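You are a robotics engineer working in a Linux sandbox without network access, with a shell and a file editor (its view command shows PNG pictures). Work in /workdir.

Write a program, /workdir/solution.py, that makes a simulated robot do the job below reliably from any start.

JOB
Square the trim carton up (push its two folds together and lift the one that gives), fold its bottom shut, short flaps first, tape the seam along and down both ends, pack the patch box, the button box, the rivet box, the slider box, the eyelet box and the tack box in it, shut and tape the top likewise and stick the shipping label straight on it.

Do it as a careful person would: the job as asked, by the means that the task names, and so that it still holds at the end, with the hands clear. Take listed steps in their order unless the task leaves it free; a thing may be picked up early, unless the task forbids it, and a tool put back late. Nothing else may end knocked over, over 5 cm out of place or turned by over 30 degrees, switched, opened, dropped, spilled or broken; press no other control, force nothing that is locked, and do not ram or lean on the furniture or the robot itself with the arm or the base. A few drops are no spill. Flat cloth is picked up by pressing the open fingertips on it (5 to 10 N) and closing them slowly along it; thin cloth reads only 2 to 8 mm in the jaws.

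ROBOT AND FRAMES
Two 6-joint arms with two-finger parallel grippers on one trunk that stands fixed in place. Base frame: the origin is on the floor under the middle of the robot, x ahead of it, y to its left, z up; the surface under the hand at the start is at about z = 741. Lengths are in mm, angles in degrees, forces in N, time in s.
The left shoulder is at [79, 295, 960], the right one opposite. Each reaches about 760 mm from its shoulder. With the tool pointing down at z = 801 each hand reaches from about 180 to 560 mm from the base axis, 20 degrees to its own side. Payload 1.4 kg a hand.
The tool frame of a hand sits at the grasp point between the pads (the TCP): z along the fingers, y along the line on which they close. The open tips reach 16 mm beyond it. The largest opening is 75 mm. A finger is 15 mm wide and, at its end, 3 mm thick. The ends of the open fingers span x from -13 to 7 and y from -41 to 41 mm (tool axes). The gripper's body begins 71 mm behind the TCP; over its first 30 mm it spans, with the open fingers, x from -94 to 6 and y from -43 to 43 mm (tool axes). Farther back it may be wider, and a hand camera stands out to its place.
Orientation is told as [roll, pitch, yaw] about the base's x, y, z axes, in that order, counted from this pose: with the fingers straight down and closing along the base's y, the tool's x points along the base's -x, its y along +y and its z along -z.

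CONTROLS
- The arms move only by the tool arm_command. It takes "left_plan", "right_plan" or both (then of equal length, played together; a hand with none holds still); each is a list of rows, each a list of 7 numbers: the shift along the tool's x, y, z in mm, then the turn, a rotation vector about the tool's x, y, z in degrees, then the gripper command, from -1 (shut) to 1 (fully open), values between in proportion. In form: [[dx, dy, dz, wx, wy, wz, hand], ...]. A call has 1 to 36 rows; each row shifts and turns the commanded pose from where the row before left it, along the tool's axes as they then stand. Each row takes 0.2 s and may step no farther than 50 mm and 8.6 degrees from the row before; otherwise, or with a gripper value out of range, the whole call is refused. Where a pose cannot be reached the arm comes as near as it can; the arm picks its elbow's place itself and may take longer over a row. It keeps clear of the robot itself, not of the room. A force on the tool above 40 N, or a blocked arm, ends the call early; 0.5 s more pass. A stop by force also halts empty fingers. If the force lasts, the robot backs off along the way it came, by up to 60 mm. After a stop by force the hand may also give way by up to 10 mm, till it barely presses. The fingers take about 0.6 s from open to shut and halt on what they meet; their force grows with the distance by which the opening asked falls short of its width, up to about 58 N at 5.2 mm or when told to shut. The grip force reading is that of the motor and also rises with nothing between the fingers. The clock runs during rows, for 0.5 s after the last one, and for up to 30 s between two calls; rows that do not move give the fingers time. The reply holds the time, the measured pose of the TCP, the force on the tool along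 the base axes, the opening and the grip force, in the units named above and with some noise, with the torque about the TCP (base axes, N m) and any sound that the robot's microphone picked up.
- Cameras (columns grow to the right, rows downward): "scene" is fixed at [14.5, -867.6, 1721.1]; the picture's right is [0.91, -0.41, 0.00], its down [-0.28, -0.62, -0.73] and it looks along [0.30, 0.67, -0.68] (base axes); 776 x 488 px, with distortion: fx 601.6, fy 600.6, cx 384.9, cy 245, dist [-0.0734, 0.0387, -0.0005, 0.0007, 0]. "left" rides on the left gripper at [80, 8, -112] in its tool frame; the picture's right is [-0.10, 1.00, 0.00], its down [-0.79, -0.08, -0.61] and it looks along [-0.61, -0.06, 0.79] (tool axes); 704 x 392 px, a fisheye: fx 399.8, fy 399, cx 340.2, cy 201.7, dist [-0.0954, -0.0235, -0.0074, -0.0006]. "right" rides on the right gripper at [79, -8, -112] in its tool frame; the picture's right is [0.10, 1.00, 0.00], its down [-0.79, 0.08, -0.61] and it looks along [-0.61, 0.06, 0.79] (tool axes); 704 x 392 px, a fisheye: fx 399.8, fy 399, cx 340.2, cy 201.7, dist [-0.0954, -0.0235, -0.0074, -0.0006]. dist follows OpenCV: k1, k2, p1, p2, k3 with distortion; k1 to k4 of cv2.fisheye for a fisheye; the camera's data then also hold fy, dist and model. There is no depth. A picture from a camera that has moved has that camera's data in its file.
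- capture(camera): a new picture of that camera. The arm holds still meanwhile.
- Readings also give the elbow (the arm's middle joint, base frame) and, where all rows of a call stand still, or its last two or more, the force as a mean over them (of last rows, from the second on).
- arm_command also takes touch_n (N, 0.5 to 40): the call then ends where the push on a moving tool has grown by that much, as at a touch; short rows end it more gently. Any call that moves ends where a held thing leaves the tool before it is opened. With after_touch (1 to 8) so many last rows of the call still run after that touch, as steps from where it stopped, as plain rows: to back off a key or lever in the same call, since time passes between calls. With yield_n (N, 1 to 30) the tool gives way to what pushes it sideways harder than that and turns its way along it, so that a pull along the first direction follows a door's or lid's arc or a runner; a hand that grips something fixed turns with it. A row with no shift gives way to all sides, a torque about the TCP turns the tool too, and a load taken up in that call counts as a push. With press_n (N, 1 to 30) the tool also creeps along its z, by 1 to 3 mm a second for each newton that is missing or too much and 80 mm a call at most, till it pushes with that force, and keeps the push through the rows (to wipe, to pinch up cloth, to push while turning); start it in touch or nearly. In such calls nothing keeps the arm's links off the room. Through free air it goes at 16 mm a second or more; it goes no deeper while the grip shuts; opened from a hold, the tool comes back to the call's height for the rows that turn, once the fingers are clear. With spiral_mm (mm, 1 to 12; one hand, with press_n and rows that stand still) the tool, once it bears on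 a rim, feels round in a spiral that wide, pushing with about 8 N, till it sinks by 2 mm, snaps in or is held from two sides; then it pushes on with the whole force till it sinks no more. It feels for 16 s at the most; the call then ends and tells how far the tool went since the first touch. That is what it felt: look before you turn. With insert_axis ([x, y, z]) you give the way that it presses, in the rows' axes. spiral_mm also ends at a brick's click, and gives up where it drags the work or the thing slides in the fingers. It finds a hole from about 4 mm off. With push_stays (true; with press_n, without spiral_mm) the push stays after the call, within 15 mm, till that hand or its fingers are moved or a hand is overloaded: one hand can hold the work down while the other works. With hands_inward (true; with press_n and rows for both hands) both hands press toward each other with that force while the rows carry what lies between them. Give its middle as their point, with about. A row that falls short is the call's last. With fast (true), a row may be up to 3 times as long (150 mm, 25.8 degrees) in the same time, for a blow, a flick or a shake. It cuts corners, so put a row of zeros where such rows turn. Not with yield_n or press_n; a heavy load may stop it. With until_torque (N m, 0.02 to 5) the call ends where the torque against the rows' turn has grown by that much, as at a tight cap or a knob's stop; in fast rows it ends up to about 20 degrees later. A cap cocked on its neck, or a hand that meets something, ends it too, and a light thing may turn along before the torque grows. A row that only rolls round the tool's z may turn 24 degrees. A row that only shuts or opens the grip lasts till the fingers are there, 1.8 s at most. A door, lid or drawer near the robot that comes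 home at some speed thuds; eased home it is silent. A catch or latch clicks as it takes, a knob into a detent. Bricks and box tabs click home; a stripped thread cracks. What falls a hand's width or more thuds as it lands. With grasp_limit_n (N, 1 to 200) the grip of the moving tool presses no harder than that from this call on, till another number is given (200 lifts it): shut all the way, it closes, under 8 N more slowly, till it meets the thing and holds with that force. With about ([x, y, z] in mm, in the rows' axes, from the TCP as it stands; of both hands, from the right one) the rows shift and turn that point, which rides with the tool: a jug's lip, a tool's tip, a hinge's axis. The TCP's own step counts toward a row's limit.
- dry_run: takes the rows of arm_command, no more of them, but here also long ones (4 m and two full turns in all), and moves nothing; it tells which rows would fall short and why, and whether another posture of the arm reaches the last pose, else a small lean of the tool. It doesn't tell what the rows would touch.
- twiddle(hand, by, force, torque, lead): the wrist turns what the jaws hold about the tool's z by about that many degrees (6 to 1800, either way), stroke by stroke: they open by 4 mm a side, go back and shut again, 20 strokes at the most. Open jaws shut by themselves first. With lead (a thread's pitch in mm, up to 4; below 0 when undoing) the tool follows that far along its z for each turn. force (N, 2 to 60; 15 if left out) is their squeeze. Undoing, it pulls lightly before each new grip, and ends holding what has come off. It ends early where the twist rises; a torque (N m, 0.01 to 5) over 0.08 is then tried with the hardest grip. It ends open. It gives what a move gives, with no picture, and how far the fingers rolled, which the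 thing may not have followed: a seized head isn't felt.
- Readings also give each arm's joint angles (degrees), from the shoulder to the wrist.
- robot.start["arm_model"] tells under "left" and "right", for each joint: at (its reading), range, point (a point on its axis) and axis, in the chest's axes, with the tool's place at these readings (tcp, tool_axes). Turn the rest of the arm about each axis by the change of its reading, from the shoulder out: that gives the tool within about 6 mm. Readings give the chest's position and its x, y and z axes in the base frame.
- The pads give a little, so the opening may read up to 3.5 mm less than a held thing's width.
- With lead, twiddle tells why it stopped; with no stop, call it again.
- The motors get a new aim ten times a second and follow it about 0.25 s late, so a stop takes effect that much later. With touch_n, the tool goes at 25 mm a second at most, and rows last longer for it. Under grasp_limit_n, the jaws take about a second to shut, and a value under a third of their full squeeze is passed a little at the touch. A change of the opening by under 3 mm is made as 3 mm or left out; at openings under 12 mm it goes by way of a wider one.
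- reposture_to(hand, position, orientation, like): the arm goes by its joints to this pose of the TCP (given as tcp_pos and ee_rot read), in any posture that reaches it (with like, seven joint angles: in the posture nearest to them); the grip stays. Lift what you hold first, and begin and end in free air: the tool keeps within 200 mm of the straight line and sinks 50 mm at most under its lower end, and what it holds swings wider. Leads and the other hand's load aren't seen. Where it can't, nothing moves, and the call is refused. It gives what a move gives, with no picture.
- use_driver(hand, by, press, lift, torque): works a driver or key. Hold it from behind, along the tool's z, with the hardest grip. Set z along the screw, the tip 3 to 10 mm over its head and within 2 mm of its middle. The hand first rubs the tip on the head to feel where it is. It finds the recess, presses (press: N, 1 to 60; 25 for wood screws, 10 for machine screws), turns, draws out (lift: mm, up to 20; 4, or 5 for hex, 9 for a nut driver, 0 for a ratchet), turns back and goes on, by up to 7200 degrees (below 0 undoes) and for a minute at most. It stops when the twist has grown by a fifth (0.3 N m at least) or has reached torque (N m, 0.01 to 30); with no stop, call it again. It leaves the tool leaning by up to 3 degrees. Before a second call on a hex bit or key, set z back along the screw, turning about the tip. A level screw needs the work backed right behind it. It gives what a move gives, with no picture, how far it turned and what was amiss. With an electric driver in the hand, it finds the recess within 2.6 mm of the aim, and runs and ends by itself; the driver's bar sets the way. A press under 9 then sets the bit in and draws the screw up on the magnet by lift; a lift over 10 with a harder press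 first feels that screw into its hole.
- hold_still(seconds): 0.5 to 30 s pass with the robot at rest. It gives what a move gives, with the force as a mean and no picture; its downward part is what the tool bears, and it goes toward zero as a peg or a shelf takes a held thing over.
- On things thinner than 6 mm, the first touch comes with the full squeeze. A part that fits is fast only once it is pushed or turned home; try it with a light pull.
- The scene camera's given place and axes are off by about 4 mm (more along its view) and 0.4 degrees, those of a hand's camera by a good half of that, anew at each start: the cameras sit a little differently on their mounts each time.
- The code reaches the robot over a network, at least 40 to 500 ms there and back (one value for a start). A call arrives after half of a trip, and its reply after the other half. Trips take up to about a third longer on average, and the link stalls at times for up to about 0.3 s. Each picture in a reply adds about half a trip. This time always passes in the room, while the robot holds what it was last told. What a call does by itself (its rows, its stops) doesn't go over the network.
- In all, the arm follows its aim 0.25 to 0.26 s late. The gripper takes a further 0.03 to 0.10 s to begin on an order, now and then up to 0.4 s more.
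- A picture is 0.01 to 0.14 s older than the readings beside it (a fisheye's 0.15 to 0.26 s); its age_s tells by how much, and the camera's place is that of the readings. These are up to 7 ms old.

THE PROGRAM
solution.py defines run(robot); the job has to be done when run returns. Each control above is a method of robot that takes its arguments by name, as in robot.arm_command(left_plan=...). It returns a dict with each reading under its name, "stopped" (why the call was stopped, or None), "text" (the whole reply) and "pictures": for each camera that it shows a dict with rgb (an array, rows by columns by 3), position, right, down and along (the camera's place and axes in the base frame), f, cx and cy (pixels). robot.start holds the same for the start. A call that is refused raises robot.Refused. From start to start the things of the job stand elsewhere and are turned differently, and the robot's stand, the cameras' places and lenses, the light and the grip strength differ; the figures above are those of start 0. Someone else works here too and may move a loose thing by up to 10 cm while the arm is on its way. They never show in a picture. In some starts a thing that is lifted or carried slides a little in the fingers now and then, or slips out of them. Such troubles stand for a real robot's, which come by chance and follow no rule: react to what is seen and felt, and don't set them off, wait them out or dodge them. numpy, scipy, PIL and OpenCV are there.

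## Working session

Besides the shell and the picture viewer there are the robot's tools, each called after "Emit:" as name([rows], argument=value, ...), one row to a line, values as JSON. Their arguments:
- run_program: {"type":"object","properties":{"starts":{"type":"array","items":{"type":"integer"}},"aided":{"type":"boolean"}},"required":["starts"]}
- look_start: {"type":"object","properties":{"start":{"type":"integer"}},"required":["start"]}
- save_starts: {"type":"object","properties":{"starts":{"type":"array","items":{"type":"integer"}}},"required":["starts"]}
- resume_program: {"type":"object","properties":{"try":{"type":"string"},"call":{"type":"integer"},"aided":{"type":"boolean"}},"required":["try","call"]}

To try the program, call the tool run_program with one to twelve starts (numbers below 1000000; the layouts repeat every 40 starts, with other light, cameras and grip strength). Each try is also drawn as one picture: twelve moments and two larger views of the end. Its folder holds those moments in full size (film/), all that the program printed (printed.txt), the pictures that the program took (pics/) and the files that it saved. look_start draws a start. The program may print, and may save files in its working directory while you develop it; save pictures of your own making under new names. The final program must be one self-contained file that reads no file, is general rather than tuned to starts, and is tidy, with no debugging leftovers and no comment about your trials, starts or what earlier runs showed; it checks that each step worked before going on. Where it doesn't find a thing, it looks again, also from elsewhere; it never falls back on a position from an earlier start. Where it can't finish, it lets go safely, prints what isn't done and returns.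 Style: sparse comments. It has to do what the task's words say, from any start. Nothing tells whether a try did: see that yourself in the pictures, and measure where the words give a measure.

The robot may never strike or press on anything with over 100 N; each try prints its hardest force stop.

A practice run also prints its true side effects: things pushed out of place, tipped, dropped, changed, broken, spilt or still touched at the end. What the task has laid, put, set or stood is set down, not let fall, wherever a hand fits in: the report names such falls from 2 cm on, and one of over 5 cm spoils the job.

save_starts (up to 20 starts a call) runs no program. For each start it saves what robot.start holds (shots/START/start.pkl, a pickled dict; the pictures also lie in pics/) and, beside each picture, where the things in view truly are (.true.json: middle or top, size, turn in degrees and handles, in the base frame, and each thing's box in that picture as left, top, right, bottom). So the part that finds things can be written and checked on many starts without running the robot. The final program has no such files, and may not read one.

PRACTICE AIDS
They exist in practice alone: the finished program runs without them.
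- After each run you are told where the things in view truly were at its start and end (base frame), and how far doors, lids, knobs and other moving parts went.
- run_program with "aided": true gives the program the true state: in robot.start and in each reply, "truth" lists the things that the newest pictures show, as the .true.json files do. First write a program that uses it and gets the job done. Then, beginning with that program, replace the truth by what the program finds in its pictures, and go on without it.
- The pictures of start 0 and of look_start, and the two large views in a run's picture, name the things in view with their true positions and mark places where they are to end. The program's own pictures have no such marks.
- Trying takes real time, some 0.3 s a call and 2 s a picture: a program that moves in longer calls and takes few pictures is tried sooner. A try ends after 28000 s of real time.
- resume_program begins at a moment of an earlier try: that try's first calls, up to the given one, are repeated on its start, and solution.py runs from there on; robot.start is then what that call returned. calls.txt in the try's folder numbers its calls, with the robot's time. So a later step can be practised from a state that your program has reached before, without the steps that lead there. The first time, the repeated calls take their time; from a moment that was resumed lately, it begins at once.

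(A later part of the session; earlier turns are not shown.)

Emit:
run_program(starts=[82,88,89,92,96,99,100,101,102,109], aided=true)

```text
start 82: the program ran to its end; ended at 1432 s after 676 calls; force stops 0; side effects: none; picture: runs/101_start82/film.png
truly, at the start (base frame, mm): trim carton middle [453.0, 23.0, 743.0], turned -85.0 degrees; patch box middle [511.0, 215.0, 758.0], turned 114.0 degrees; trim carton inside top [408.0, 19.0, 829.0], turned -85.0 degrees; button box middle [377.0, 221.0, 757.0], turned -176.0 degrees; rivet box middle [315.0, 308.0, 755.0], turned 86.0 degrees; slider box middle [503.0, 320.0, 755.0], turned -102.0 degrees; eyelet box middle [622.0, 213.0, 754.0], turned -16.0 degrees; tack box middle [385.0, 351.0, 754.0], turned -140.0 degrees; shipping label middle [538.0, -352.0, 815.0], turned -94.0 degrees; trim carton back bottom flap middle [373.0, -154.0, 753.0], turned to 0.0 degrees (shut 90.0, open 0.0); trim carton front bottom flap middle [359.0, 15.0, 743.0], turned to 0.0 degrees (shut 90.0, open 0.0); trim carton left bottom flap middle [360.0, 51.0, 750.0], turned to 0.0 degrees (shut 90.0, open 0.0); trim carton back wall middle [466.0, -146.0, 753.0], turned to 178.0 degrees (shut 90.0, open 0.0); trim carton left wall middle [450.0, 58.0, 750.0], turned to 2.0 degrees (shut 90.0, open 0.0); trim carton back top flap middle [560.0, -139.0, 753.0], turned to 0.0 degrees (shut 90.0, open 0.0); trim carton front top flap middle [546.0, 30.0, 743.0], turned to 0.0 degrees (shut 90.0, open 0.0)
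truly, at the end (base frame, mm): trim carton middle [506.0, -17.0, 793.0], turned -104.0 degrees; shipping label middle [376.0, 9.0, 846.0], turned -14.0 degrees; trim carton right top flap middle [400.0, -76.0, 836.0], turned to 96.0 degrees (shut 90.0, open 0.0); trim carton back top flap middle [378.0, 8.0, 844.0], turned to 90.3 degrees (shut 90.0, open 0.0); trim carton left top flap middle [441.0, 77.0, 836.0], turned to 95.6 degrees (shut 90.0, open 0.0); trim carton right wall middle [391.0, -118.0, 793.0], turned to 87.7 degrees (shut 90.0, open 0.0); trim carton back wall middle [336.0, 19.0, 793.0], turned to 92.3 degrees (shut 90.0, open 0.0); trim carton left wall middle [450.0, 119.0, 793.0], turned to 87.7 degrees (shut 90.0, open 0.0); trim carton front top flap middle [464.0, -7.0, 844.0], turned to 90.2 degrees (shut 90.0, open 0.0); trim carton left bottom flap middle [441.0, 77.0, 749.0], turned to 93.3 degrees (shut 90.0, open 0.0)
truly, parts that move: trim carton back bottom flap turns from 90 (shut) to 0 (open) degrees: 0 at the start, 0 to 90.5 on the way, 90 at the end; trim carton front bottom flap turns from 90 (shut) to 0 (open) degrees: 0 at the start, -0.7 to 90.5 on the way, 90 at the end; trim carton left bottom flap turns from 90 (shut) to 0 (open) degrees: 0 at the start, 0 to 164.7 on the way, 93.3 at the end; trim carton back wall turns from 90 (shut) to 0 (open) degrees: 178 at the start, 45 to 178 on the way, 92.3 at the end; trim carton left wall turns from 90 (shut) to 0 (open) degrees: 2 at the start, 2 to 135 on the way, 87.7 at the end; trim carton back top flap turns from 90 (shut) to 0 (open) degrees: 0 at the start, -0.7 to 90.5 on the way, 90.3 at the end; trim carton front top flap turns from 90 (shut) to 0 (open) degrees: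 0 at the start, -0.1 to 90.4 on the way, 90.2 at the end; trim carton left top flap turns from 90 (shut) to 0 (open) degrees: 0 at the start, 0 to 163.6 on the way, 95.6 at the end

start 88: the program ran to its end; ended at 1563 s after 818 calls; force stops 0; side effects: none; picture: runs/101_start88/film.png
truly, at the start (base frame, mm): trim carton middle [328.0, -55.0, 743.0], turned -86.0 degrees; patch box middle [538.0, 180.0, 758.0], turned -111.0 degrees; trim carton inside top [284.0, -58.0, 829.0], turned -86.0 degrees; button box middle [229.0, 138.0, 758.0], turned 151.0 degrees; rivet box middle [507.0, 343.0, 755.0], turned -122.0 degrees; slider box middle [345.0, 192.0, 755.0], turned 60.0 degrees; eyelet box middle [276.0, 301.0, 754.0], turned -40.0 degrees; tack box middle [565.0, -18.0, 755.0], turned 16.0 degrees; shipping label middle [450.0, -415.0, 815.0], turned -90.0 degrees; trim carton left bottom flap middle [237.0, -25.0, 750.0], turned to 0.0 degrees (shut 90.0, open 0.0); trim carton front bottom flap middle [235.0, -61.0, 743.0], turned to 0.0 degrees (shut 90.0, open 0.0); trim carton left wall middle [326.0, -20.0, 750.0], turned to 2.0 degrees (shut 90.0, open 0.0); trim carton back bottom flap middle [245.0, -230.0, 753.0], turned to 0.0 degrees (shut 90.0, open 0.0); trim carton back wall middle [339.0, -224.0, 753.0], turned to 178.0 degrees (shut 90.0, open 0.0); trim carton left top flap middle [416.0, -14.0, 750.0], turned to 0.0 degrees (shut 90.0, open 0.0); trim carton front top flap middle [422.0, -49.0, 743.0], turned to 0.0 degrees (shut 90.0, open 0.0)
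truly, at the end (base frame, mm): trim carton middle [507.0, -17.0, 793.0], turned -103.0 degrees; shipping label middle [377.0, 6.0, 846.0], turned -13.0 degrees; trim carton right top flap middle [402.0, -78.0, 836.0], turned to 95.9 degrees (shut 90.0, open 0.0); trim carton back top flap middle [378.0, 5.0, 844.0], turned to 90.3 degrees (shut 90.0, open 0.0); trim carton right wall middle [395.0, -120.0, 793.0], turned to 87.7 degrees (shut 90.0, open 0.0); trim carton left top flap middle [440.0, 75.0, 838.0], turned to 92.8 degrees (shut 90.0, open 0.0); trim carton front top flap middle [464.0, -8.0, 844.0], turned to 90.2 degrees (shut 90.0, open 0.0); trim carton back wall middle [336.0, 14.0, 793.0], turned to 92.3 degrees (shut 90.0, open 0.0); trim carton left wall middle [447.0, 118.0, 793.0], turned to 87.7 degrees (shut 90.0, open 0.0); label feeder middle [511.0, -415.0, 777.0], turned -90.0 degrees
truly, parts that move: trim carton left bottom flap turns from 90 (shut) to 0 (open) degrees: 0 at the start, 0 to 164.3 on the way, 91.6 at the end; trim carton front bottom flap turns from 90 (shut) to 0 (open) degrees: 0 at the start, -4.7 to 90.4 on the way, 90 at the end; trim carton left wall turns from 90 (shut) to 0 (open) degrees: 2 at the start, 2 to 135 on the way, 87.7 at the end; trim carton back bottom flap turns from 90 (shut) to 0 (open) degrees: 0 at the start, -4.2 to 90.6 on the way, 90 at the end; trim carton back wall turns from 90 (shut) to 0 (open) degrees: 178 at the start, 45 to 178 on the way, 92.3 at the end; trim carton left top flap turns from 90 (shut) to 0 (open) degrees: 0 at the start, 0 to 160.5 on the way, 92.8 at the end; trim carton front top flap turns from 90 (shut) to 0 (open) degrees: 0 at the start, 0 to 90.4 on the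 way, 90.2 at the end; trim carton back top flap turns from 90 (shut) to 0 (open) degrees: 0 at the start, -0.2 to 90.4 on the way, 90.3 at the end

start 89: the program ran to its end; ended at 1295 s after 692 calls; force stops 0; side effects: none; picture: runs/101_start89/film.png
truly, at the start (base frame, mm): trim carton middle [369.0, -14.0, 743.0], turned -104.0 degrees; patch box middle [495.0, 460.0, 758.0], turned 147.0 degrees; trim carton inside top [326.0, -3.0, 829.0], turned -104.0 degrees; button box middle [303.0, 292.0, 757.0], turned 35.0 degrees; rivet box middle [440.0, 270.0, 755.0], turned 159.0 degrees; slider box middle [338.0, 199.0, 756.0], turned -100.0 degrees; eyelet box middle [248.0, 182.0, 755.0], turned -26.0 degrees; tack box middle [582.0, -1.0, 754.0], turned 1.0 degrees; shipping label middle [571.0, -299.0, 815.0], turned -116.0 degrees; red tape gun middle [447.0, -545.0, 769.0], turned -14.0 degrees; trim carton right wall middle [318.0, -213.0, 746.0], turned to 2.0 degrees (shut 90.0, open 0.0); trim carton right top flap middle [405.0, -235.0, 746.0], turned to -0.0 degrees (shut 90.0, open 0.0); trim carton right bottom flap middle [231.0, -190.0, 746.0], turned to -0.0 degrees (shut 90.0, open 0.0); trim carton back wall middle [327.0, -179.0, 753.0], turned to 178.0 degrees (shut 90.0, open 0.0); trim carton back top flap middle [418.0, -202.0, 753.0], turned to 0.0 degrees (shut 90.0, open 0.0); trim carton left bottom flap middle [291.0, 42.0, 750.0], turned to 0.0 degrees (shut 90.0, open 0.0)
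truly, at the end (base frame, mm): trim carton middle [502.0, -20.0, 793.0], turned -105.0 degrees; shipping label middle [373.0, 12.0, 846.0], turned -15.0 degrees; trim carton right top flap middle [395.0, -76.0, 836.0], turned to 96.2 degrees (shut 90.0, open 0.0); trim carton back top flap middle [375.0, 8.0, 844.0], turned to 90.3 degrees (shut 90.0, open 0.0); trim carton left top flap middle [440.0, 75.0, 837.0], turned to 93.6 degrees (shut 90.0, open 0.0); trim carton right wall middle [385.0, -118.0, 793.0], turned to 87.7 degrees (shut 90.0, open 0.0); trim carton back wall middle [333.0, 19.0, 793.0], turned to 92.3 degrees (shut 90.0, open 0.0); trim carton left wall middle [450.0, 117.0, 793.0], turned to 87.7 degrees (shut 90.0, open 0.0); trim carton front top flap middle [461.0, -9.0, 844.0], turned to 90.3 degrees (shut 90.0, open 0.0)
truly, parts that move: trim carton right wall turns from 90 (shut) to 0 (open) degrees: 2 at the start, 2 to 135 on the way, 87.7 at the end; trim carton right top flap turns from 90 (shut) to 0 (open) degrees: -0 at the start, -0.7 to 158.3 on the way, 96.2 at the end; trim carton right bottom flap turns from 90 (shut) to 0 (open) degrees: -0 at the start, -0 to 160.9 on the way, 93 at the end; trim carton back wall turns from 90 (shut) to 0 (open) degrees: 178 at the start, 45 to 178 on the way, 92.3 at the end; trim carton back top flap turns from 90 (shut) to 0 (open) degrees: 0 at the start, -1.6 to 90.5 on the way, 90.3 at the end; trim carton left bottom flap turns from 90 (shut) to 0 (open) degrees: 0 at the start, 0 to 164.7 on the way, 91.2 at the end; trim carton left wall turns from 90 (shut) to 0 (open) degrees: 2 at the start, 2 to 135 on the way, 87.7 at the end; trim carton front bottom flap turns from 90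 (shut) to 0 (open) degrees: 0 at the start, -1.7 to 90.4 on the way, 90 at the end

start 92: the program ran to its end; ended at 1591 s after 829 calls; force stops 0; side effects: none; picture: runs/101_start92/film.png
truly, at the start (base frame, mm): trim carton middle [459.0, -84.0, 743.0], turned -83.0 degrees; patch box middle [545.0, 222.0, 758.0], turned -107.0 degrees; trim carton inside top [415.0, -89.0, 829.0], turned -83.0 degrees; button box middle [434.0, 199.0, 757.0], turned 160.0 degrees; rivet box middle [348.0, 204.0, 755.0], turned 75.0 degrees; slider box middle [401.0, 287.0, 755.0], turned -178.0 degrees; eyelet box middle [615.0, -11.0, 755.0], turned 99.0 degrees; tack box middle [625.0, 65.0, 755.0], turned -139.0 degrees; shipping label middle [498.0, -456.0, 815.0], turned -94.0 degrees; trim carton left bottom flap middle [365.0, -60.0, 750.0], turned to 0.0 degrees (shut 90.0, open 0.0); trim carton front bottom flap middle [366.0, -95.0, 743.0], turned to 0.0 degrees (shut 90.0, open 0.0); trim carton left wall middle [455.0, -49.0, 750.0], turned to 2.0 degrees (shut 90.0, open 0.0); trim carton back bottom flap middle [387.0, -264.0, 753.0], turned to 0.0 degrees (shut 90.0, open 0.0); trim carton right bottom flap middle [395.0, -298.0, 746.0], turned to -0.0 degrees (shut 90.0, open 0.0); trim carton back wall middle [480.0, -252.0, 753.0], turned to 178.0 degrees (shut 90.0, open 0.0); trim carton left top flap middle [544.0, -38.0, 750.0], turned to 0.0 degrees (shut 90.0, open 0.0)
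truly, at the end (base frame, mm): trim carton middle [509.0, -16.0, 793.0], turned -103.0 degrees; shipping label middle [380.0, 13.0, 846.0], turned -13.0 degrees; trim carton right top flap middle [404.0, -76.0, 835.0], turned to 96.2 degrees (shut 90.0, open 0.0); trim carton back top flap middle [380.0, 7.0, 844.0], turned to 90.3 degrees (shut 90.0, open 0.0); trim carton right wall middle [395.0, -118.0, 793.0], turned to 87.7 degrees (shut 90.0, open 0.0); trim carton left top flap middle [443.0, 77.0, 837.0], turned to 93.8 degrees (shut 90.0, open 0.0); trim carton front top flap middle [467.0, -6.0, 844.0], turned to 90.3 degrees (shut 90.0, open 0.0); trim carton back wall middle [338.0, 17.0, 793.0], turned to 92.3 degrees (shut 90.0, open 0.0); trim carton left wall middle [451.0, 119.0, 793.0], turned to 87.7 degrees (shut 90.0, open 0.0); trim carton front bottom flap middle [467.0, -6.0, 743.0], turned to 90.0 degrees (shut 90.0, open 0.0)
truly, parts that move: trim carton left bottom flap turns from 90 (shut) to 0 (open) degrees: 0 at the start, 0 to 162.9 on the way, 89.7 at the end; trim carton front bottom flap turns from 90 (shut) to 0 (open) degrees: 0 at the start, -1.4 to 90.4 on the way, 90 at the end; trim carton left wall turns from 90 (shut) to 0 (open) degrees: 2 at the start, 2 to 135 on the way, 87.7 at the end; trim carton back bottom flap turns from 90 (shut) to 0 (open) degrees: 0 at the start, -2.3 to 90.5 on the way, 90 at the end; trim carton right bottom flap turns from 90 (shut) to 0 (open) degrees: -0 at the start, -0 to 161.4 on the way, 94.1 at the end; trim carton back wall turns from 90 (shut) to 0 (open) degrees: 178 at the start, 45 to 178 on the way, 92.3 at the end; trim carton left top flap turns from 90 (shut) to 0 (open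) degrees: 0 at the start, 0 to 162.3 on the way, 93.8 at the end; trim carton front top flap turns from 90 (shut) to 0 (open) degrees: 0 at the start, 0 to 90.4 on the way, 90.3 at the end

start 96: the program ran to its end; ended at 1476 s after 698 calls; force stops 0; side effects: none; picture: runs/101_start96/film.png
truly, at the start (base frame, mm): trim carton middle [473.0, -79.0, 743.0], turned -96.0 degrees; patch box middle [466.0, 305.0, 758.0], turned 75.0 degrees; trim carton inside top [429.0, -74.0, 829.0], turned -96.0 degrees; button box middle [418.0, 174.0, 757.0], turned 18.0 degrees; rivet box middle [643.0, 286.0, 755.0], turned 24.0 degrees; slider box middle [363.0, 290.0, 755.0], turned 139.0 degrees; eyelet box middle [525.0, 117.0, 754.0], turned -33.0 degrees; tack box middle [300.0, 173.0, 754.0], turned -152.0 degrees; shipping label middle [483.0, -465.0, 815.0], turned -88.0 degrees; trim carton front bottom flap middle [380.0, -69.0, 743.0], turned to 0.0 degrees (shut 90.0, open 0.0); trim carton left bottom flap middle [387.0, -34.0, 750.0], turned to 0.0 degrees (shut 90.0, open 0.0); trim carton back bottom flap middle [362.0, -238.0, 753.0], turned to 0.0 degrees (shut 90.0, open 0.0); trim carton left wall middle [477.0, -44.0, 750.0], turned to 2.0 degrees (shut 90.0, open 0.0); trim carton back wall middle [455.0, -248.0, 753.0], turned to 178.0 degrees (shut 90.0, open 0.0); trim carton left top flap middle [566.0, -53.0, 750.0], turned to 0.0 degrees (shut 90.0, open 0.0); trim carton front top flap middle [566.0, -89.0, 743.0], turned to 0.0 degrees (shut 90.0, open 0.0)
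truly, at the end (base frame, mm): trim carton middle [505.0, -16.0, 793.0], turned -103.0 degrees; shipping label middle [374.0, 8.0, 846.0], turned -14.0 degrees; trim carton right top flap middle [400.0, -75.0, 836.0], turned to 94.9 degrees (shut 90.0, open 0.0); trim carton back top flap middle [377.0, 8.0, 844.0], turned to 90.3 degrees (shut 90.0, open 0.0); trim carton right wall middle [392.0, -118.0, 793.0], turned to 87.7 degrees (shut 90.0, open 0.0); trim carton left top flap middle [440.0, 77.0, 836.0], turned to 94.9 degrees (shut 90.0, open 0.0); trim carton back wall middle [335.0, 18.0, 793.0], turned to 92.3 degrees (shut 90.0, open 0.0); trim carton front top flap middle [463.0, -6.0, 844.0], turned to 90.3 degrees (shut 90.0, open 0.0); trim carton left wall middle [448.0, 119.0, 793.0], turned to 87.7 degrees (shut 90.0, open 0.0); trim carton front bottom flap middle [463.0, -6.0, 743.0], turned to 90.0 degrees (shut 90.0, open 0.0)
truly, parts that move: trim carton front bottom flap turns from 90 (shut) to 0 (open) degrees: 0 at the start, -0.8 to 90.5 on the way, 90 at the end; trim carton left bottom flap turns from 90 (shut) to 0 (open) degrees: 0 at the start, 0 to 168.9 on the way, 95.2 at the end; trim carton back bottom flap turns from 90 (shut) to 0 (open) degrees: 0 at the start, 0 to 90.5 on the way, 90 at the end; trim carton left wall turns from 90 (shut) to 0 (open) degrees: 2 at the start, 2 to 135 on the way, 87.7 at the end; trim carton back wall turns from 90 (shut) to 0 (open) degrees: 178 at the start, 45 to 178 on the way, 92.3 at the end; trim carton left top flap turns from 90 (shut) to 0 (open) degrees: 0 at the start, 0 to 162.8 on the way, 94.9 at the end; trim carton front top flap turns from 90 (shut) to 0 (open) degrees: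 0 at the start, 0 to 90.4 on the way, 90.3 at the end; trim carton right bottom flap turns from 90 (shut) to 0 (open) degrees: -0 at the start, -0 to 160 on the way, 93.3 at the end

start 99: the program ran to its end; ended at 1314 s after 697 calls; force stops 0; side effects: none; picture: runs/101_start99/film.png
truly, at the start (base frame, mm): patch box middle [493.0, 251.0, 758.0], turned 92.0 degrees; trim carton inside top [411.0, -92.0, 829.0], turned -101.0 degrees; button box middle [356.0, 304.0, 757.0], turned -99.0 degrees; rivet box middle [489.0, 162.0, 755.0], turned -69.0 degrees; slider box middle [597.0, 190.0, 755.0], turned -92.0 degrees; eyelet box middle [284.0, 147.0, 754.0], turned 89.0 degrees; tack box middle [393.0, 214.0, 754.0], turned 10.0 degrees; shipping label middle [580.0, -399.0, 815.0], turned -77.0 degrees; trim carton front bottom flap middle [363.0, -83.0, 743.0], turned to 0.0 degrees (shut 90.0, open 0.0); trim carton left bottom flap middle [373.0, -50.0, 750.0], turned to 0.0 degrees (shut 90.0, open 0.0); trim carton back bottom flap middle [332.0, -250.0, 753.0], turned to 0.0 degrees (shut 90.0, open 0.0); trim carton left wall middle [461.0, -66.0, 750.0], turned to 2.0 degrees (shut 90.0, open 0.0); trim carton right bottom flap middle [329.0, -286.0, 746.0], turned to -0.0 degrees (shut 90.0, open 0.0); trim carton back wall middle [424.0, -268.0, 753.0], turned to 178.0 degrees (shut 90.0, open 0.0); trim carton right wall middle [417.0, -302.0, 746.0], turned to 2.0 degrees (shut 90.0, open 0.0); trim carton left top flap middle [550.0, -82.0, 750.0], turned to 0.0 degrees (shut 90.0, open 0.0)
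truly, at the end (base frame, mm): trim carton middle [506.0, -17.0, 793.0], turned -104.0 degrees; shipping label middle [377.0, 6.0, 846.0], turned -14.0 degrees; trim carton right top flap middle [401.0, -76.0, 836.0], turned to 95.9 degrees (shut 90.0, open 0.0); trim carton back top flap middle [378.0, 7.0, 844.0], turned to 90.3 degrees (shut 90.0, open 0.0); trim carton left top flap middle [442.0, 76.0, 835.0], turned to 96.3 degrees (shut 90.0, open 0.0); trim carton right wall middle [392.0, -118.0, 793.0], turned to 87.7 degrees (shut 90.0, open 0.0); trim carton back wall middle [336.0, 18.0, 793.0], turned to 92.3 degrees (shut 90.0, open 0.0); trim carton front top flap middle [464.0, -7.0, 844.0], turned to 90.3 degrees (shut 90.0, open 0.0); trim carton left wall middle [450.0, 119.0, 793.0], turned to 87.7 degrees (shut 90.0, open 0.0); trim carton left bottom flap middle [442.0, 76.0, 748.0], turned to 91.7 degrees (shut 90.0, open 0.0); trim carton front bottom flap middle [464.0, -7.0, 743.0], turned to 90.0 degrees (shut 90.0, open 0.0)
truly, parts that move: trim carton front bottom flap turns from 90 (shut) to 0 (open) degrees: 0 at the start, -0.9 to 90.4 on the way, 90 at the end; trim carton left bottom flap turns from 90 (shut) to 0 (open) degrees: 0 at the start, 0 to 164.1 on the way, 91.7 at the end; trim carton back bottom flap turns from 90 (shut) to 0 (open) degrees: 0 at the start, 0 to 90.5 on the way, 90 at the end; trim carton left wall turns from 90 (shut) to 0 (open) degrees: 2 at the start, 2 to 135 on the way, 87.7 at the end; trim carton right bottom flap turns from 90 (shut) to 0 (open) degrees: -0 at the start, -0 to 160.8 on the way, 91 at the end; trim carton back wall turns from 90 (shut) to 0 (open) degrees: 178 at the start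, 45 to 178 on the way, 92.3 at the end; trim carton right wall turns from 90 (shut) to 0 (open) degrees: 2 at the start, 2 to 135 on the way, 87.7 at the end; trim carton left top flap turns from 90 (shut) to 0 (open) degrees: 0 at the start, 0 to 165.1 on the way, 96.3 at the end

start 100: the program ran to its end; ended at 1595 s after 776 calls; force stops 0; side effects: none; picture: runs/101_start100/film.png
truly, at the start (base frame, mm): trim carton middle [484.0, 25.0, 743.0], turned -105.0 degrees; patch box middle [600.0, 406.0, 758.0], turned -180.0 degrees; trim carton inside top [441.0, 37.0, 829.0], turned -105.0 degrees; button box middle [335.0, 288.0, 757.0], turned 57.0 degrees; rivet box middle [458.0, 455.0, 755.0], turned 175.0 degrees; slider box middle [722.0, 297.0, 755.0], turned -174.0 degrees; eyelet box middle [452.0, 304.0, 754.0], turned 16.0 degrees; tack box middle [591.0, 280.0, 754.0], turned 67.0 degrees; shipping label middle [609.0, -307.0, 815.0], turned -81.0 degrees; trim carton back bottom flap middle [349.0, -114.0, 753.0], turned to 0.0 degrees (shut 90.0, open 0.0); trim carton right bottom flap middle [343.0, -149.0, 746.0], turned to -0.0 degrees (shut 90.0, open 0.0); trim carton front bottom flap middle [394.0, 50.0, 743.0], turned to 0.0 degrees (shut 90.0, open 0.0); trim carton back wall middle [439.0, -139.0, 753.0], turned to 178.0 degrees (shut 90.0, open 0.0); trim carton left bottom flap middle [407.0, 83.0, 750.0], turned to 0.0 degrees (shut 90.0, open 0.0); trim carton right wall middle [430.0, -173.0, 746.0], turned to 2.0 degrees (shut 90.0, open 0.0); trim carton left wall middle [494.0, 59.0, 750.0], turned to 2.0 degrees (shut 90.0, open 0.0)
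truly, at the end (base frame, mm): trim carton middle [506.0, -16.0, 793.0], turned -104.0 degrees; shipping label middle [376.0, 10.0, 846.0], turned -14.0 degrees; trim carton right top flap middle [401.0, -76.0, 836.0], turned to 95.6 degrees (shut 90.0, open 0.0); trim carton back top flap middle [377.0, 8.0, 844.0], turned to 90.3 degrees (shut 90.0, open 0.0); trim carton right wall middle [392.0, -118.0, 793.0], turned to 87.7 degrees (shut 90.0, open 0.0); trim carton left top flap middle [441.0, 77.0, 836.0], turned to 95.4 degrees (shut 90.0, open 0.0); trim carton back wall middle [336.0, 18.0, 793.0], turned to 92.3 degrees (shut 90.0, open 0.0); trim carton front top flap middle [464.0, -6.0, 844.0], turned to 90.3 degrees (shut 90.0, open 0.0); trim carton left wall middle [449.0, 119.0, 793.0], turned to 87.7 degrees (shut 90.0, open 0.0); trim carton left bottom flap middle [441.0, 77.0, 751.0], turned to 95.3 degrees (shut 90.0, open 0.0)
truly, parts that move: trim carton back bottom flap turns from 90 (shut) to 0 (open) degrees: 0 at the start, 0 to 90.4 on the way, 90 at the end; trim carton right bottom flap turns from 90 (shut) to 0 (open) degrees: -0 at the start, -0 to 160 on the way, 89.7 at the end; trim carton front bottom flap turns from 90 (shut) to 0 (open) degrees: 0 at the start, -0.7 to 90.5 on the way, 90 at the end; trim carton back wall turns from 90 (shut) to 0 (open) degrees: 178 at the start, 45 to 178 on the way, 92.3 at the end; trim carton left bottom flap turns from 90 (shut) to 0 (open) degrees: 0 at the start, 0 to 168.8 on the way, 95.3 at the end; trim carton right wall turns from 90 (shut) to 0 (open) degrees: 2 at the start, 2 to 135 on the way, 87.7 at the end; trim carton left wall turns from 90 (shut) to 0 (open) degrees: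 2 at the start, 2 to 135 on the way, 87.7 at the end; trim carton back top flap turns from 90 (shut) to 0 (open) degrees: 0 at the start, -1.3 to 90.4 on the way, 90.3 at the end

start 101: the program ran to its end; ended at 1523 s after 811 calls; force stops 0; side effects: none; picture: runs/101_start101/film.png
truly, at the start (base frame, mm): trim carton middle [407.0, -54.0, 743.0], turned -78.0 degrees; patch box middle [707.0, 342.0, 758.0], turned 56.0 degrees; trim carton inside top [363.0, -63.0, 829.0], turned -78.0 degrees; button box middle [399.0, 181.0, 757.0], turned -58.0 degrees; rivet box middle [512.0, 215.0, 755.0], turned -110.0 degrees; slider box middle [602.0, 207.0, 755.0], turned -64.0 degrees; eyelet box middle [695.0, -37.0, 754.0], turned 0.0 degrees; tack box middle [362.0, 320.0, 754.0], turned 60.0 degrees; shipping label middle [588.0, -416.0, 815.0], turned -83.0 degrees; trim carton front bottom flap middle [315.0, -73.0, 743.0], turned to 0.0 degrees (shut 90.0, open 0.0); trim carton left bottom flap middle [312.0, -38.0, 750.0], turned to 0.0 degrees (shut 90.0, open 0.0); trim carton left wall middle [400.0, -19.0, 750.0], turned to 2.0 degrees (shut 90.0, open 0.0); trim carton back bottom flap middle [350.0, -239.0, 753.0], turned to 0.0 degrees (shut 90.0, open 0.0); trim carton back wall middle [442.0, -220.0, 753.0], turned to 178.0 degrees (shut 90.0, open 0.0); trim carton left top flap middle [487.0, -1.0, 750.0], turned to 0.0 degrees (shut 90.0, open 0.0); trim carton front top flap middle [499.0, -34.0, 743.0], turned to 0.0 degrees (shut 90.0, open 0.0)
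truly, at the end (base frame, mm): trim carton middle [506.0, -18.0, 793.0], turned -105.0 degrees; shipping label middle [382.0, 13.0, 846.0], turned -15.0 degrees; trim carton back top flap middle [379.0, 10.0, 844.0], turned to 90.3 degrees (shut 90.0, open 0.0); trim carton right top flap middle [399.0, -74.0, 835.0], turned to 96.6 degrees (shut 90.0, open 0.0); trim carton left top flap middle [444.0, 78.0, 837.0], turned to 94.5 degrees (shut 90.0, open 0.0); trim carton right wall middle [390.0, -115.0, 793.0], turned to 87.7 degrees (shut 90.0, open 0.0); trim carton back wall middle [337.0, 22.0, 793.0], turned to 92.3 degrees (shut 90.0, open 0.0); trim carton front top flap middle [465.0, -6.0, 844.0], turned to 90.3 degrees (shut 90.0, open 0.0); trim carton left wall middle [454.0, 120.0, 793.0], turned to 87.7 degrees (shut 90.0, open 0.0); trim carton front bottom flap middle [465.0, -6.0, 743.0], turned to 90.0 degrees (shut 90.0, open 0.0)
truly, parts that move: trim carton front bottom flap turns from 90 (shut) to 0 (open) degrees: 0 at the start, -0.6 to 90.4 on the way, 90 at the end; trim carton left bottom flap turns from 90 (shut) to 0 (open) degrees: 0 at the start, 0 to 162.2 on the way, 90 at the end; trim carton left wall turns from 90 (shut) to 0 (open) degrees: 2 at the start, 2 to 135 on the way, 87.7 at the end; trim carton back bottom flap turns from 90 (shut) to 0 (open) degrees: 0 at the start, 0 to 90.5 on the way, 90 at the end; trim carton back wall turns from 90 (shut) to 0 (open) degrees: 178 at the start, 45 to 178 on the way, 92.3 at the end; trim carton left top flap turns from 90 (shut) to 0 (open) degrees: 0 at the start, 0 to 163.7 on the way, 94.5 at the end; trim carton front top flap turns from 90 (shut) to 0 (open) degrees: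 0 at the start, -0.1 to 90.4 on the way, 90.3 at the end; trim carton back top flap turns from 90 (shut) to 0 (open) degrees: 0 at the start, -1.4 to 90.5 on the way, 90.3 at the end

start 102: the program ran to its end; ended at 1787 s after 903 calls; force stops 0; side effects: none; picture: runs/101_start102/film.png
truly, at the start (base frame, mm): trim carton middle [351.0, 40.0, 743.0], turned -108.0 degrees; patch box middle [509.0, 376.0, 758.0], turned -151.0 degrees; trim carton inside top [309.0, 54.0, 829.0], turned -108.0 degrees; button box middle [219.0, 426.0, 757.0], turned -101.0 degrees; rivet box middle [273.0, 282.0, 755.0], turned -153.0 degrees; slider box middle [375.0, 470.0, 755.0], turned 63.0 degrees; eyelet box middle [475.0, 259.0, 754.0], turned -130.0 degrees; tack box middle [391.0, 335.0, 754.0], turned -129.0 degrees; shipping label middle [442.0, -306.0, 815.0], turned -90.0 degrees; trim carton front bottom flap middle [262.0, 69.0, 743.0], turned to 0.0 degrees (shut 90.0, open 0.0); trim carton left bottom flap middle [276.0, 101.0, 750.0], turned to 0.0 degrees (shut 90.0, open 0.0); trim carton left wall middle [362.0, 74.0, 750.0], turned to 2.0 degrees (shut 90.0, open 0.0); trim carton back bottom flap middle [210.0, -93.0, 753.0], turned to 0.0 degrees (shut 90.0, open 0.0); trim carton back wall middle [299.0, -122.0, 753.0], turned to 178.0 degrees (shut 90.0, open 0.0); trim carton right bottom flap middle [203.0, -128.0, 746.0], turned to -0.0 degrees (shut 90.0, open 0.0); trim carton right wall middle [288.0, -155.0, 746.0], turned to 2.0 degrees (shut 90.0, open 0.0)
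truly, at the end (base frame, mm): trim carton middle [508.0, -19.0, 793.0], turned -103.0 degrees; shipping label middle [378.0, 12.0, 846.0], turned -13.0 degrees; trim carton right top flap middle [406.0, -76.0, 836.0], turned to 95.3 degrees (shut 90.0, open 0.0); trim carton back top flap middle [381.0, 10.0, 844.0], turned to 90.5 degrees (shut 90.0, open 0.0); trim carton right wall middle [396.0, -118.0, 793.0], turned to 89.9 degrees (shut 90.0, open 0.0); trim carton left top flap middle [442.0, 77.0, 837.0], turned to 94.0 degrees (shut 90.0, open 0.0); trim carton back wall middle [339.0, 20.0, 793.0], turned to 90.1 degrees (shut 90.0, open 0.0); trim carton front top flap middle [466.0, -9.0, 844.0], turned to 90.5 degrees (shut 90.0, open 0.0); trim carton left wall middle [451.0, 119.0, 793.0], turned to 89.9 degrees (shut 90.0, open 0.0); trim carton right bottom flap middle [406.0, -76.0, 749.0], turned to 93.5 degrees (shut 90.0, open 0.0); label feeder middle [503.0, -306.0, 777.0], turned -90.0 degrees
truly, parts that move: trim carton front bottom flap turns from 90 (shut) to 0 (open) degrees: 0 at the start, -1.6 to 90.7 on the way, 90 at the end; trim carton left bottom flap turns from 90 (shut) to 0 (open) degrees: 0 at the start, 0 to 165.1 on the way, 92.4 at the end; trim carton left wall turns from 90 (shut) to 0 (open) degrees: 2 at the start, 2 to 135 on the way, 89.9 at the end; trim carton back bottom flap turns from 90 (shut) to 0 (open) degrees: 0 at the start, -1.5 to 90.7 on the way, 90 at the end; trim carton back wall turns from 90 (shut) to 0 (open) degrees: 178 at the start, 45 to 178 on the way, 90.1 at the end; trim carton right bottom flap turns from 90 (shut) to 0 (open) degrees: -0 at the start, -0 to 160.7 on the way, 93.5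 at the end; trim carton right wall turns from 90 (shut) to 0 (open) degrees: 2 at the start, 2 to 135 on the way, 89.9 at the end; trim carton back top flap turns from 90 (shut) to 0 (open) degrees: 0 at the start, -0.9 to 91 on the way, 90.5 at the end

start 109: the program ran to its end; ended at 1665 s after 885 calls; force stops 0; side effects: none; picture: runs/101_start109/film.png
truly, at the start (base frame, mm): trim carton middle [404.0, -153.0, 743.0], turned -57.0 degrees; patch box middle [639.0, 219.0, 758.0], turned 32.0 degrees; trim carton inside top [366.0, -177.0, 829.0], turned -57.0 degrees; button box middle [277.0, 50.0, 758.0], turned 147.0 degrees; rivet box middle [398.0, 147.0, 755.0], turned -39.0 degrees; slider box middle [400.0, 60.0, 755.0], turned -149.0 degrees; eyelet box middle [616.0, 110.0, 754.0], turned 171.0 degrees; tack box middle [440.0, 312.0, 754.0], turned 123.0 degrees; shipping label middle [643.0, -555.0, 815.0], turned -51.0 degrees; trim carton left bottom flap middle [309.0, -172.0, 750.0], turned to 0.0 degrees (shut 90.0, open 0.0); trim carton left wall middle [385.0, -124.0, 750.0], turned to 2.0 degrees (shut 90.0, open 0.0); trim carton front bottom flap middle [325.0, -204.0, 743.0], turned to 0.0 degrees (shut 90.0, open 0.0); trim carton left top flap middle [460.0, -75.0, 750.0], turned to 0.0 degrees (shut 90.0, open 0.0); trim carton front top flap middle [483.0, -102.0, 743.0], turned to 0.0 degrees (shut 90.0, open 0.0); trim carton back bottom flap middle [417.0, -347.0, 753.0], turned to 0.0 degrees (shut 90.0, open 0.0); trim carton back wall middle [496.0, -296.0, 753.0], turned to 178.0 degrees (shut 90.0, open 0.0)
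truly, at the end (base frame, mm): trim carton middle [499.0, -20.0, 793.0], turned -107.0 degrees; shipping label middle [376.0, 20.0, 846.0], turned -19.0 degrees; trim carton right top flap middle [391.0, -73.0, 836.0], turned to 95.9 degrees (shut 90.0, open 0.0); trim carton back top flap middle [372.0, 11.0, 844.0], turned to 90.3 degrees (shut 90.0, open 0.0); trim carton left top flap middle [439.0, 77.0, 838.0], turned to 93.0 degrees (shut 90.0, open 0.0); trim carton right wall middle [380.0, -115.0, 793.0], turned to 87.7 degrees (shut 90.0, open 0.0); trim carton back wall middle [331.0, 24.0, 793.0], turned to 92.3 degrees (shut 90.0, open 0.0); trim carton front top flap middle [458.0, -8.0, 844.0], turned to 90.2 degrees (shut 90.0, open 0.0); trim carton left wall middle [450.0, 119.0, 793.0], turned to 87.7 degrees (shut 90.0, open 0.0); trim carton front bottom flap middle [458.0, -8.0, 743.0], turned to 90.0 degrees (shut 90.0, open 0.0)
truly, parts that move: trim carton left bottom flap turns from 90 (shut) to 0 (open) degrees: 0 at the start, 0 to 163.8 on the way, 91.3 at the end; trim carton left wall turns from 90 (shut) to 0 (open) degrees: 2 at the start, 2 to 135 on the way, 87.7 at the end; trim carton front bottom flap turns from 90 (shut) to 0 (open) degrees: 0 at the start, -1.3 to 90.4 on the way, 90 at the end; trim carton left top flap turns from 90 (shut) to 0 (open) degrees: 0 at the start, 0 to 161.3 on the way, 93 at the end; trim carton front top flap turns from 90 (shut) to 0 (open) degrees: 0 at the start, 0 to 90.4 on the way, 90.2 at the end; trim carton back bottom flap turns from 90 (shut) to 0 (open) degrees: 0 at the start, 0 to 90.5 on the way, 90 at the end; trim carton back wall turns from 90 (shut) to 0 (open) degrees: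 178 at the start, 45 to 178 on the way, 92.3 at the end; trim carton back top flap turns from 90 (shut) to 0 (open) degrees: 0 at the start, -1.7 to 90.5 on the way, 90.3 at the end
```

```bash
cd /workdir && N=14 ./sm.sh 101
```

```text
-- 101_start100: == 20 press the label down: call 770, t=1582 (real 60)
  STOP #148 stopped in row 2 (right hand): the held thing left the tool
#255 TROUBLE the tape does not hold along the seam and down both ends tape:1942
#451 TROUBLE the slider box lies otherwise than planned for pack>free>shift_one>pick>grasp:2000
  STOP #551 stopped in row 3 (right hand): the held thing left the tool
  STOP #612 stopped in row 5 (right hand): the held thing left the tool
#612 TROUBLE a held thing slipped out of the fingers tape>take_gun>go>play:391
-- 101_start101: == 20 press the label down: call 805, t=1511 (real 49)
#88 nudge left 64,-37,-67 depth 16 from [688.7 -34.5] by -1,-50,0 room 13
#100 nudge left 61,-61,-50 depth 16 from [696.6 -46.7] by -1,-50,0 room 14
  STOP #620 stopped in row 5 (right hand): the held thing left the tool
#620 TROUBLE a held thing slipped out of the fingers tape>run_tape>roll>go>play:391
  KEY #703 heard rip, snap, rip
-- 101_start102: == 20 press the label down: call 897, t=1773 (real 61)
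#315 TROUBLE the tape does not hold along the seam and down both ends tape:1942
  SHORT #473 left  row 3 (row 3: the arm would meet the robot's body; short by 15.0 mm and 1.0 degrees)
#473 TROUBLE an arm was stopped pack>pick>grasp>reach>go>play:393
#750 TROUBLE the tape does not hold along the seam and down both ends tape:1942
-- 101_start109: == 20 press the label down: call 879, t=1653 (real 46)
  STOP #86 stopped in row 3 (left hand): the held thing left the tool
#86 TROUBLE a held thing slipped out of the fingers make_room>clear_work_area>shift_one>pick>go>play:391
#111 TROUBLE the eyelet box is not where it was make_room>clear_work_area>shift_one>pick>grasp>see_box:1976
#354 TROUBLE the tape does not hold along the seam and down both ends tape:1942
  STOP #601 stopped in row 4 (left hand): the held thing left the tool
#601 TROUBLE a held thing slipped out of the fingers pack>put_in>travel>play:391
  KEY #755 heard rip, snap, rip
#812 TROUBLE a pose is out of reach lay_label>take_label>reach:419
#845 TROUBLE the label is not on the carton lay_label:2300
-- 101_start82: == 20 press the label down: call 670, t=1419 (real 65)
  KEY #573 heard rip, snap, rip
  KEY #575 heard snap, rip, snap
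-- 101_start88: == 20 press the label down: call 812, t=1552 (real 58)
  SHORT #282 right row 3 (row 3: the arm would meet the other arm; short by 4.0 mm and 0.0 degrees)
#295 TROUBLE the tape does not hold along the seam and down both ends tape:1942
  STOP #505 stopped in row 3 (left hand): the held thing left the tool
#505 TROUBLE a held thing slipped out of the fingers pack>pick>go>play:391
  STOP #651 stopped in row 5 (right hand): the held thing left the tool
#651 TROUBLE a held thing slipped out of the fingers tape>take_gun>go>play:391
-- 101_start89: == 20 press the label down: call 686, t=1284 (real 68)
  KEY #587 heard rip, snap, rip
-- 101_start92: == 20 press the label down: call 823, t=1578 (real 51)
#109 TROUBLE the eyelet box is not where it was make_room>clear_work_area>shift_one>pick>grasp>see_box:1976
#136 TROUBLE the eyelet box is not where it was make_room>clear_work_area>shift_one>pick>grasp>see_box:1976
#158 TROUBLE the eyelet box lies otherwise than planned for make_room>clear_work_area>shift_one>pick>grasp:2000
#170 TROUBLE the eyelet box lies otherwise than planned for make_room>clear_work_area>shift_one>pick>grasp:2000
#182 TROUBLE the eyelet box lies otherwise than planned for make_room>clear_work_area>shift_one>pick>grasp:2000
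-- 101_start96: == 20 press the label down: call 692, t=1462 (real 56)
  STOP #191 stopped in row 2 (right hand): the held thing left the tool
-- 101_start99: == 20 press the label down: call 691, t=1302 (real 70)
```

```bash
cd /workdir && ls && wc -l src/*.py && N=30 ./sm.sh 101 | cut -c1-200 | head -150
```

```text
allmock.sh
base.py
bot0.py
c1.py
c2.py
c3.py
c4.py
c5.py
c6.py
c7.py
c8.py
c9.py
crop.py
dev.py
dev2.py
devlib.py
final.py
geo.py
h1.py
h2.py
k10.py
k11.py
k12.py
k13.py
k14.py
k15.py
k16.py
k17.py
k18.py
k19.py
k20.py
k21.py
k22.py
k23.py
k24.py
k25.py
k26.py
k27.py
k28.py
k29.py
k9.py
last.sh
lastpic.sh
lg.sh
mk.py
mont.py
old
pics
r1.py
report.sh
runs
shots
sm.sh
solution.py
src
start0
stubs.py
t1.py
t2.py
t3.py
tmp
vw.py
   199 src/a_math.py
   329 src/b_arms.py
   112 src/b_shapes.py
    69 src/c_calib.py
   467 src/d_see.py
   209 src/e_grips.py
   401 src/f_job.py
   158 src/g_tape.py
   286 src/h_boxes.py
    83 src/i_label.py
    41 src/z_run.py
  2354 total
-- 101_start100: == 20 press the label down: call 770, t=1582 (real 60)
  STOP #148 stopped in row 2 (right hand): the held thing left the tool
#255 TROUBLE the tape does not hold along the seam and down both ends tape:1942
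#451 TROUBLE the slider box lies otherwise than planned for pack>free>shift_one>pick>grasp:2000
  STOP #551 stopped in row 3 (right hand): the held thing left the tool
  STOP #612 stopped in row 5 (right hand): the held thing left the tool
#612 TROUBLE a held thing slipped out of the fingers tape>take_gun>go>play:391
-- 101_start101: == 20 press the label down: call 805, t=1511 (real 49)
#88 nudge left 64,-37,-67 depth 16 from [688.7 -34.5] by -1,-50,0 room 13
#100 nudge left 61,-61,-50 depth 16 from [696.6 -46.7] by -1,-50,0 room 14
  STOP #620 stopped in row 5 (right hand): the held thing left the tool
#620 TROUBLE a held thing slipped out of the fingers tape>run_tape>roll>go>play:391
  KEY #703 heard rip, snap, rip
-- 101_start102: == 20 press the label down: call 897, t=1773 (real 61)
#315 TROUBLE the tape does not hold along the seam and down both ends tape:1942
  SHORT #473 left  row 3 (row 3: the arm would meet the robot's body; short by 15.0 mm and 1.0 degrees)
#473 TROUBLE an arm was stopped pack>pick>grasp>reach>go>play:393
#750 TROUBLE the tape does not hold along the seam and down both ends tape:1942
-- 101_start109: == 20 press the label down: call 879, t=1653 (real 46)
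  STOP #86 stopped in row 3 (left hand): the held thing left the tool
#86 TROUBLE a held thing slipped out of the fingers make_room>clear_work_area>shift_one>pick>go>play:391
#111 TROUBLE the eyelet box is not where it was make_room>clear_work_area>shift_one>pick>grasp>see_box:1976
#354 TROUBLE the tape does not hold along the seam and down both ends tape:1942
  STOP #601 stopped in row 4 (left hand): the held thing left the tool
#601 TROUBLE a held thing slipped out of the fingers pack>put_in>travel>play:391
  KEY #755 heard rip, snap, rip
#812 TROUBLE a pose is out of reach lay_label>take_label>reach:419
#845 TROUBLE the label is not on the carton lay_label:2300
-- 101_start82: == 20 press the label down: call 670, t=1419 (real 65)
  KEY #573 heard rip, snap, rip
  KEY #575 heard snap, rip, snap
-- 101_start88: == 20 press the label down: call 812, t=1552 (real 58)
  SHORT #282 right row 3 (row 3: the arm would meet the other arm; short by 4.0 mm and 0.0 degrees)
#295 TROUBLE the tape does not hold along the seam and down both ends tape:1942
  STOP #505 stopped in row 3 (left hand): the held thing left the tool
#505 TROUBLE a held thing slipped out of the fingers pack>pick>go>play:391
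  STOP #651 stopped in row 5 (right hand): the held thing left the tool
#651 TROUBLE a held thing slipped out of the fingers tape>take_gun>go>play:391
-- 101_start89: == 20 press the label down: call 686, t=1284 (real 68)
  KEY #587 heard rip, snap, rip
-- 101_start92: == 20 press the label down: call 823, t=1578 (real 51)
#109 TROUBLE the eyelet box is not where it was make_room>clear_work_area>shift_one>pick>grasp>see_box:1976
#136 TROUBLE the eyelet box is not where it was make_room>clear_work_area>shift_one>pick>grasp>see_box:1976
#158 TROUBLE the eyelet box lies otherwise than planned for make_room>clear_work_area>shift_one>pick>grasp:2000
#170 TROUBLE the eyelet box lies otherwise than planned for make_room>clear_work_area>shift_one>pick>grasp:2000
#182 TROUBLE the eyelet box lies otherwise than planned for make_room>clear_work_area>shift_one>pick>grasp:2000
-- 101_start96: == 20 press the label down: call 692, t=1462 (real 56)
  STOP #191 stopped in row 2 (right hand): the held thing left the tool
-- 101_start99: == 20 press the label down: call 691, t=1302 (real 70)
```

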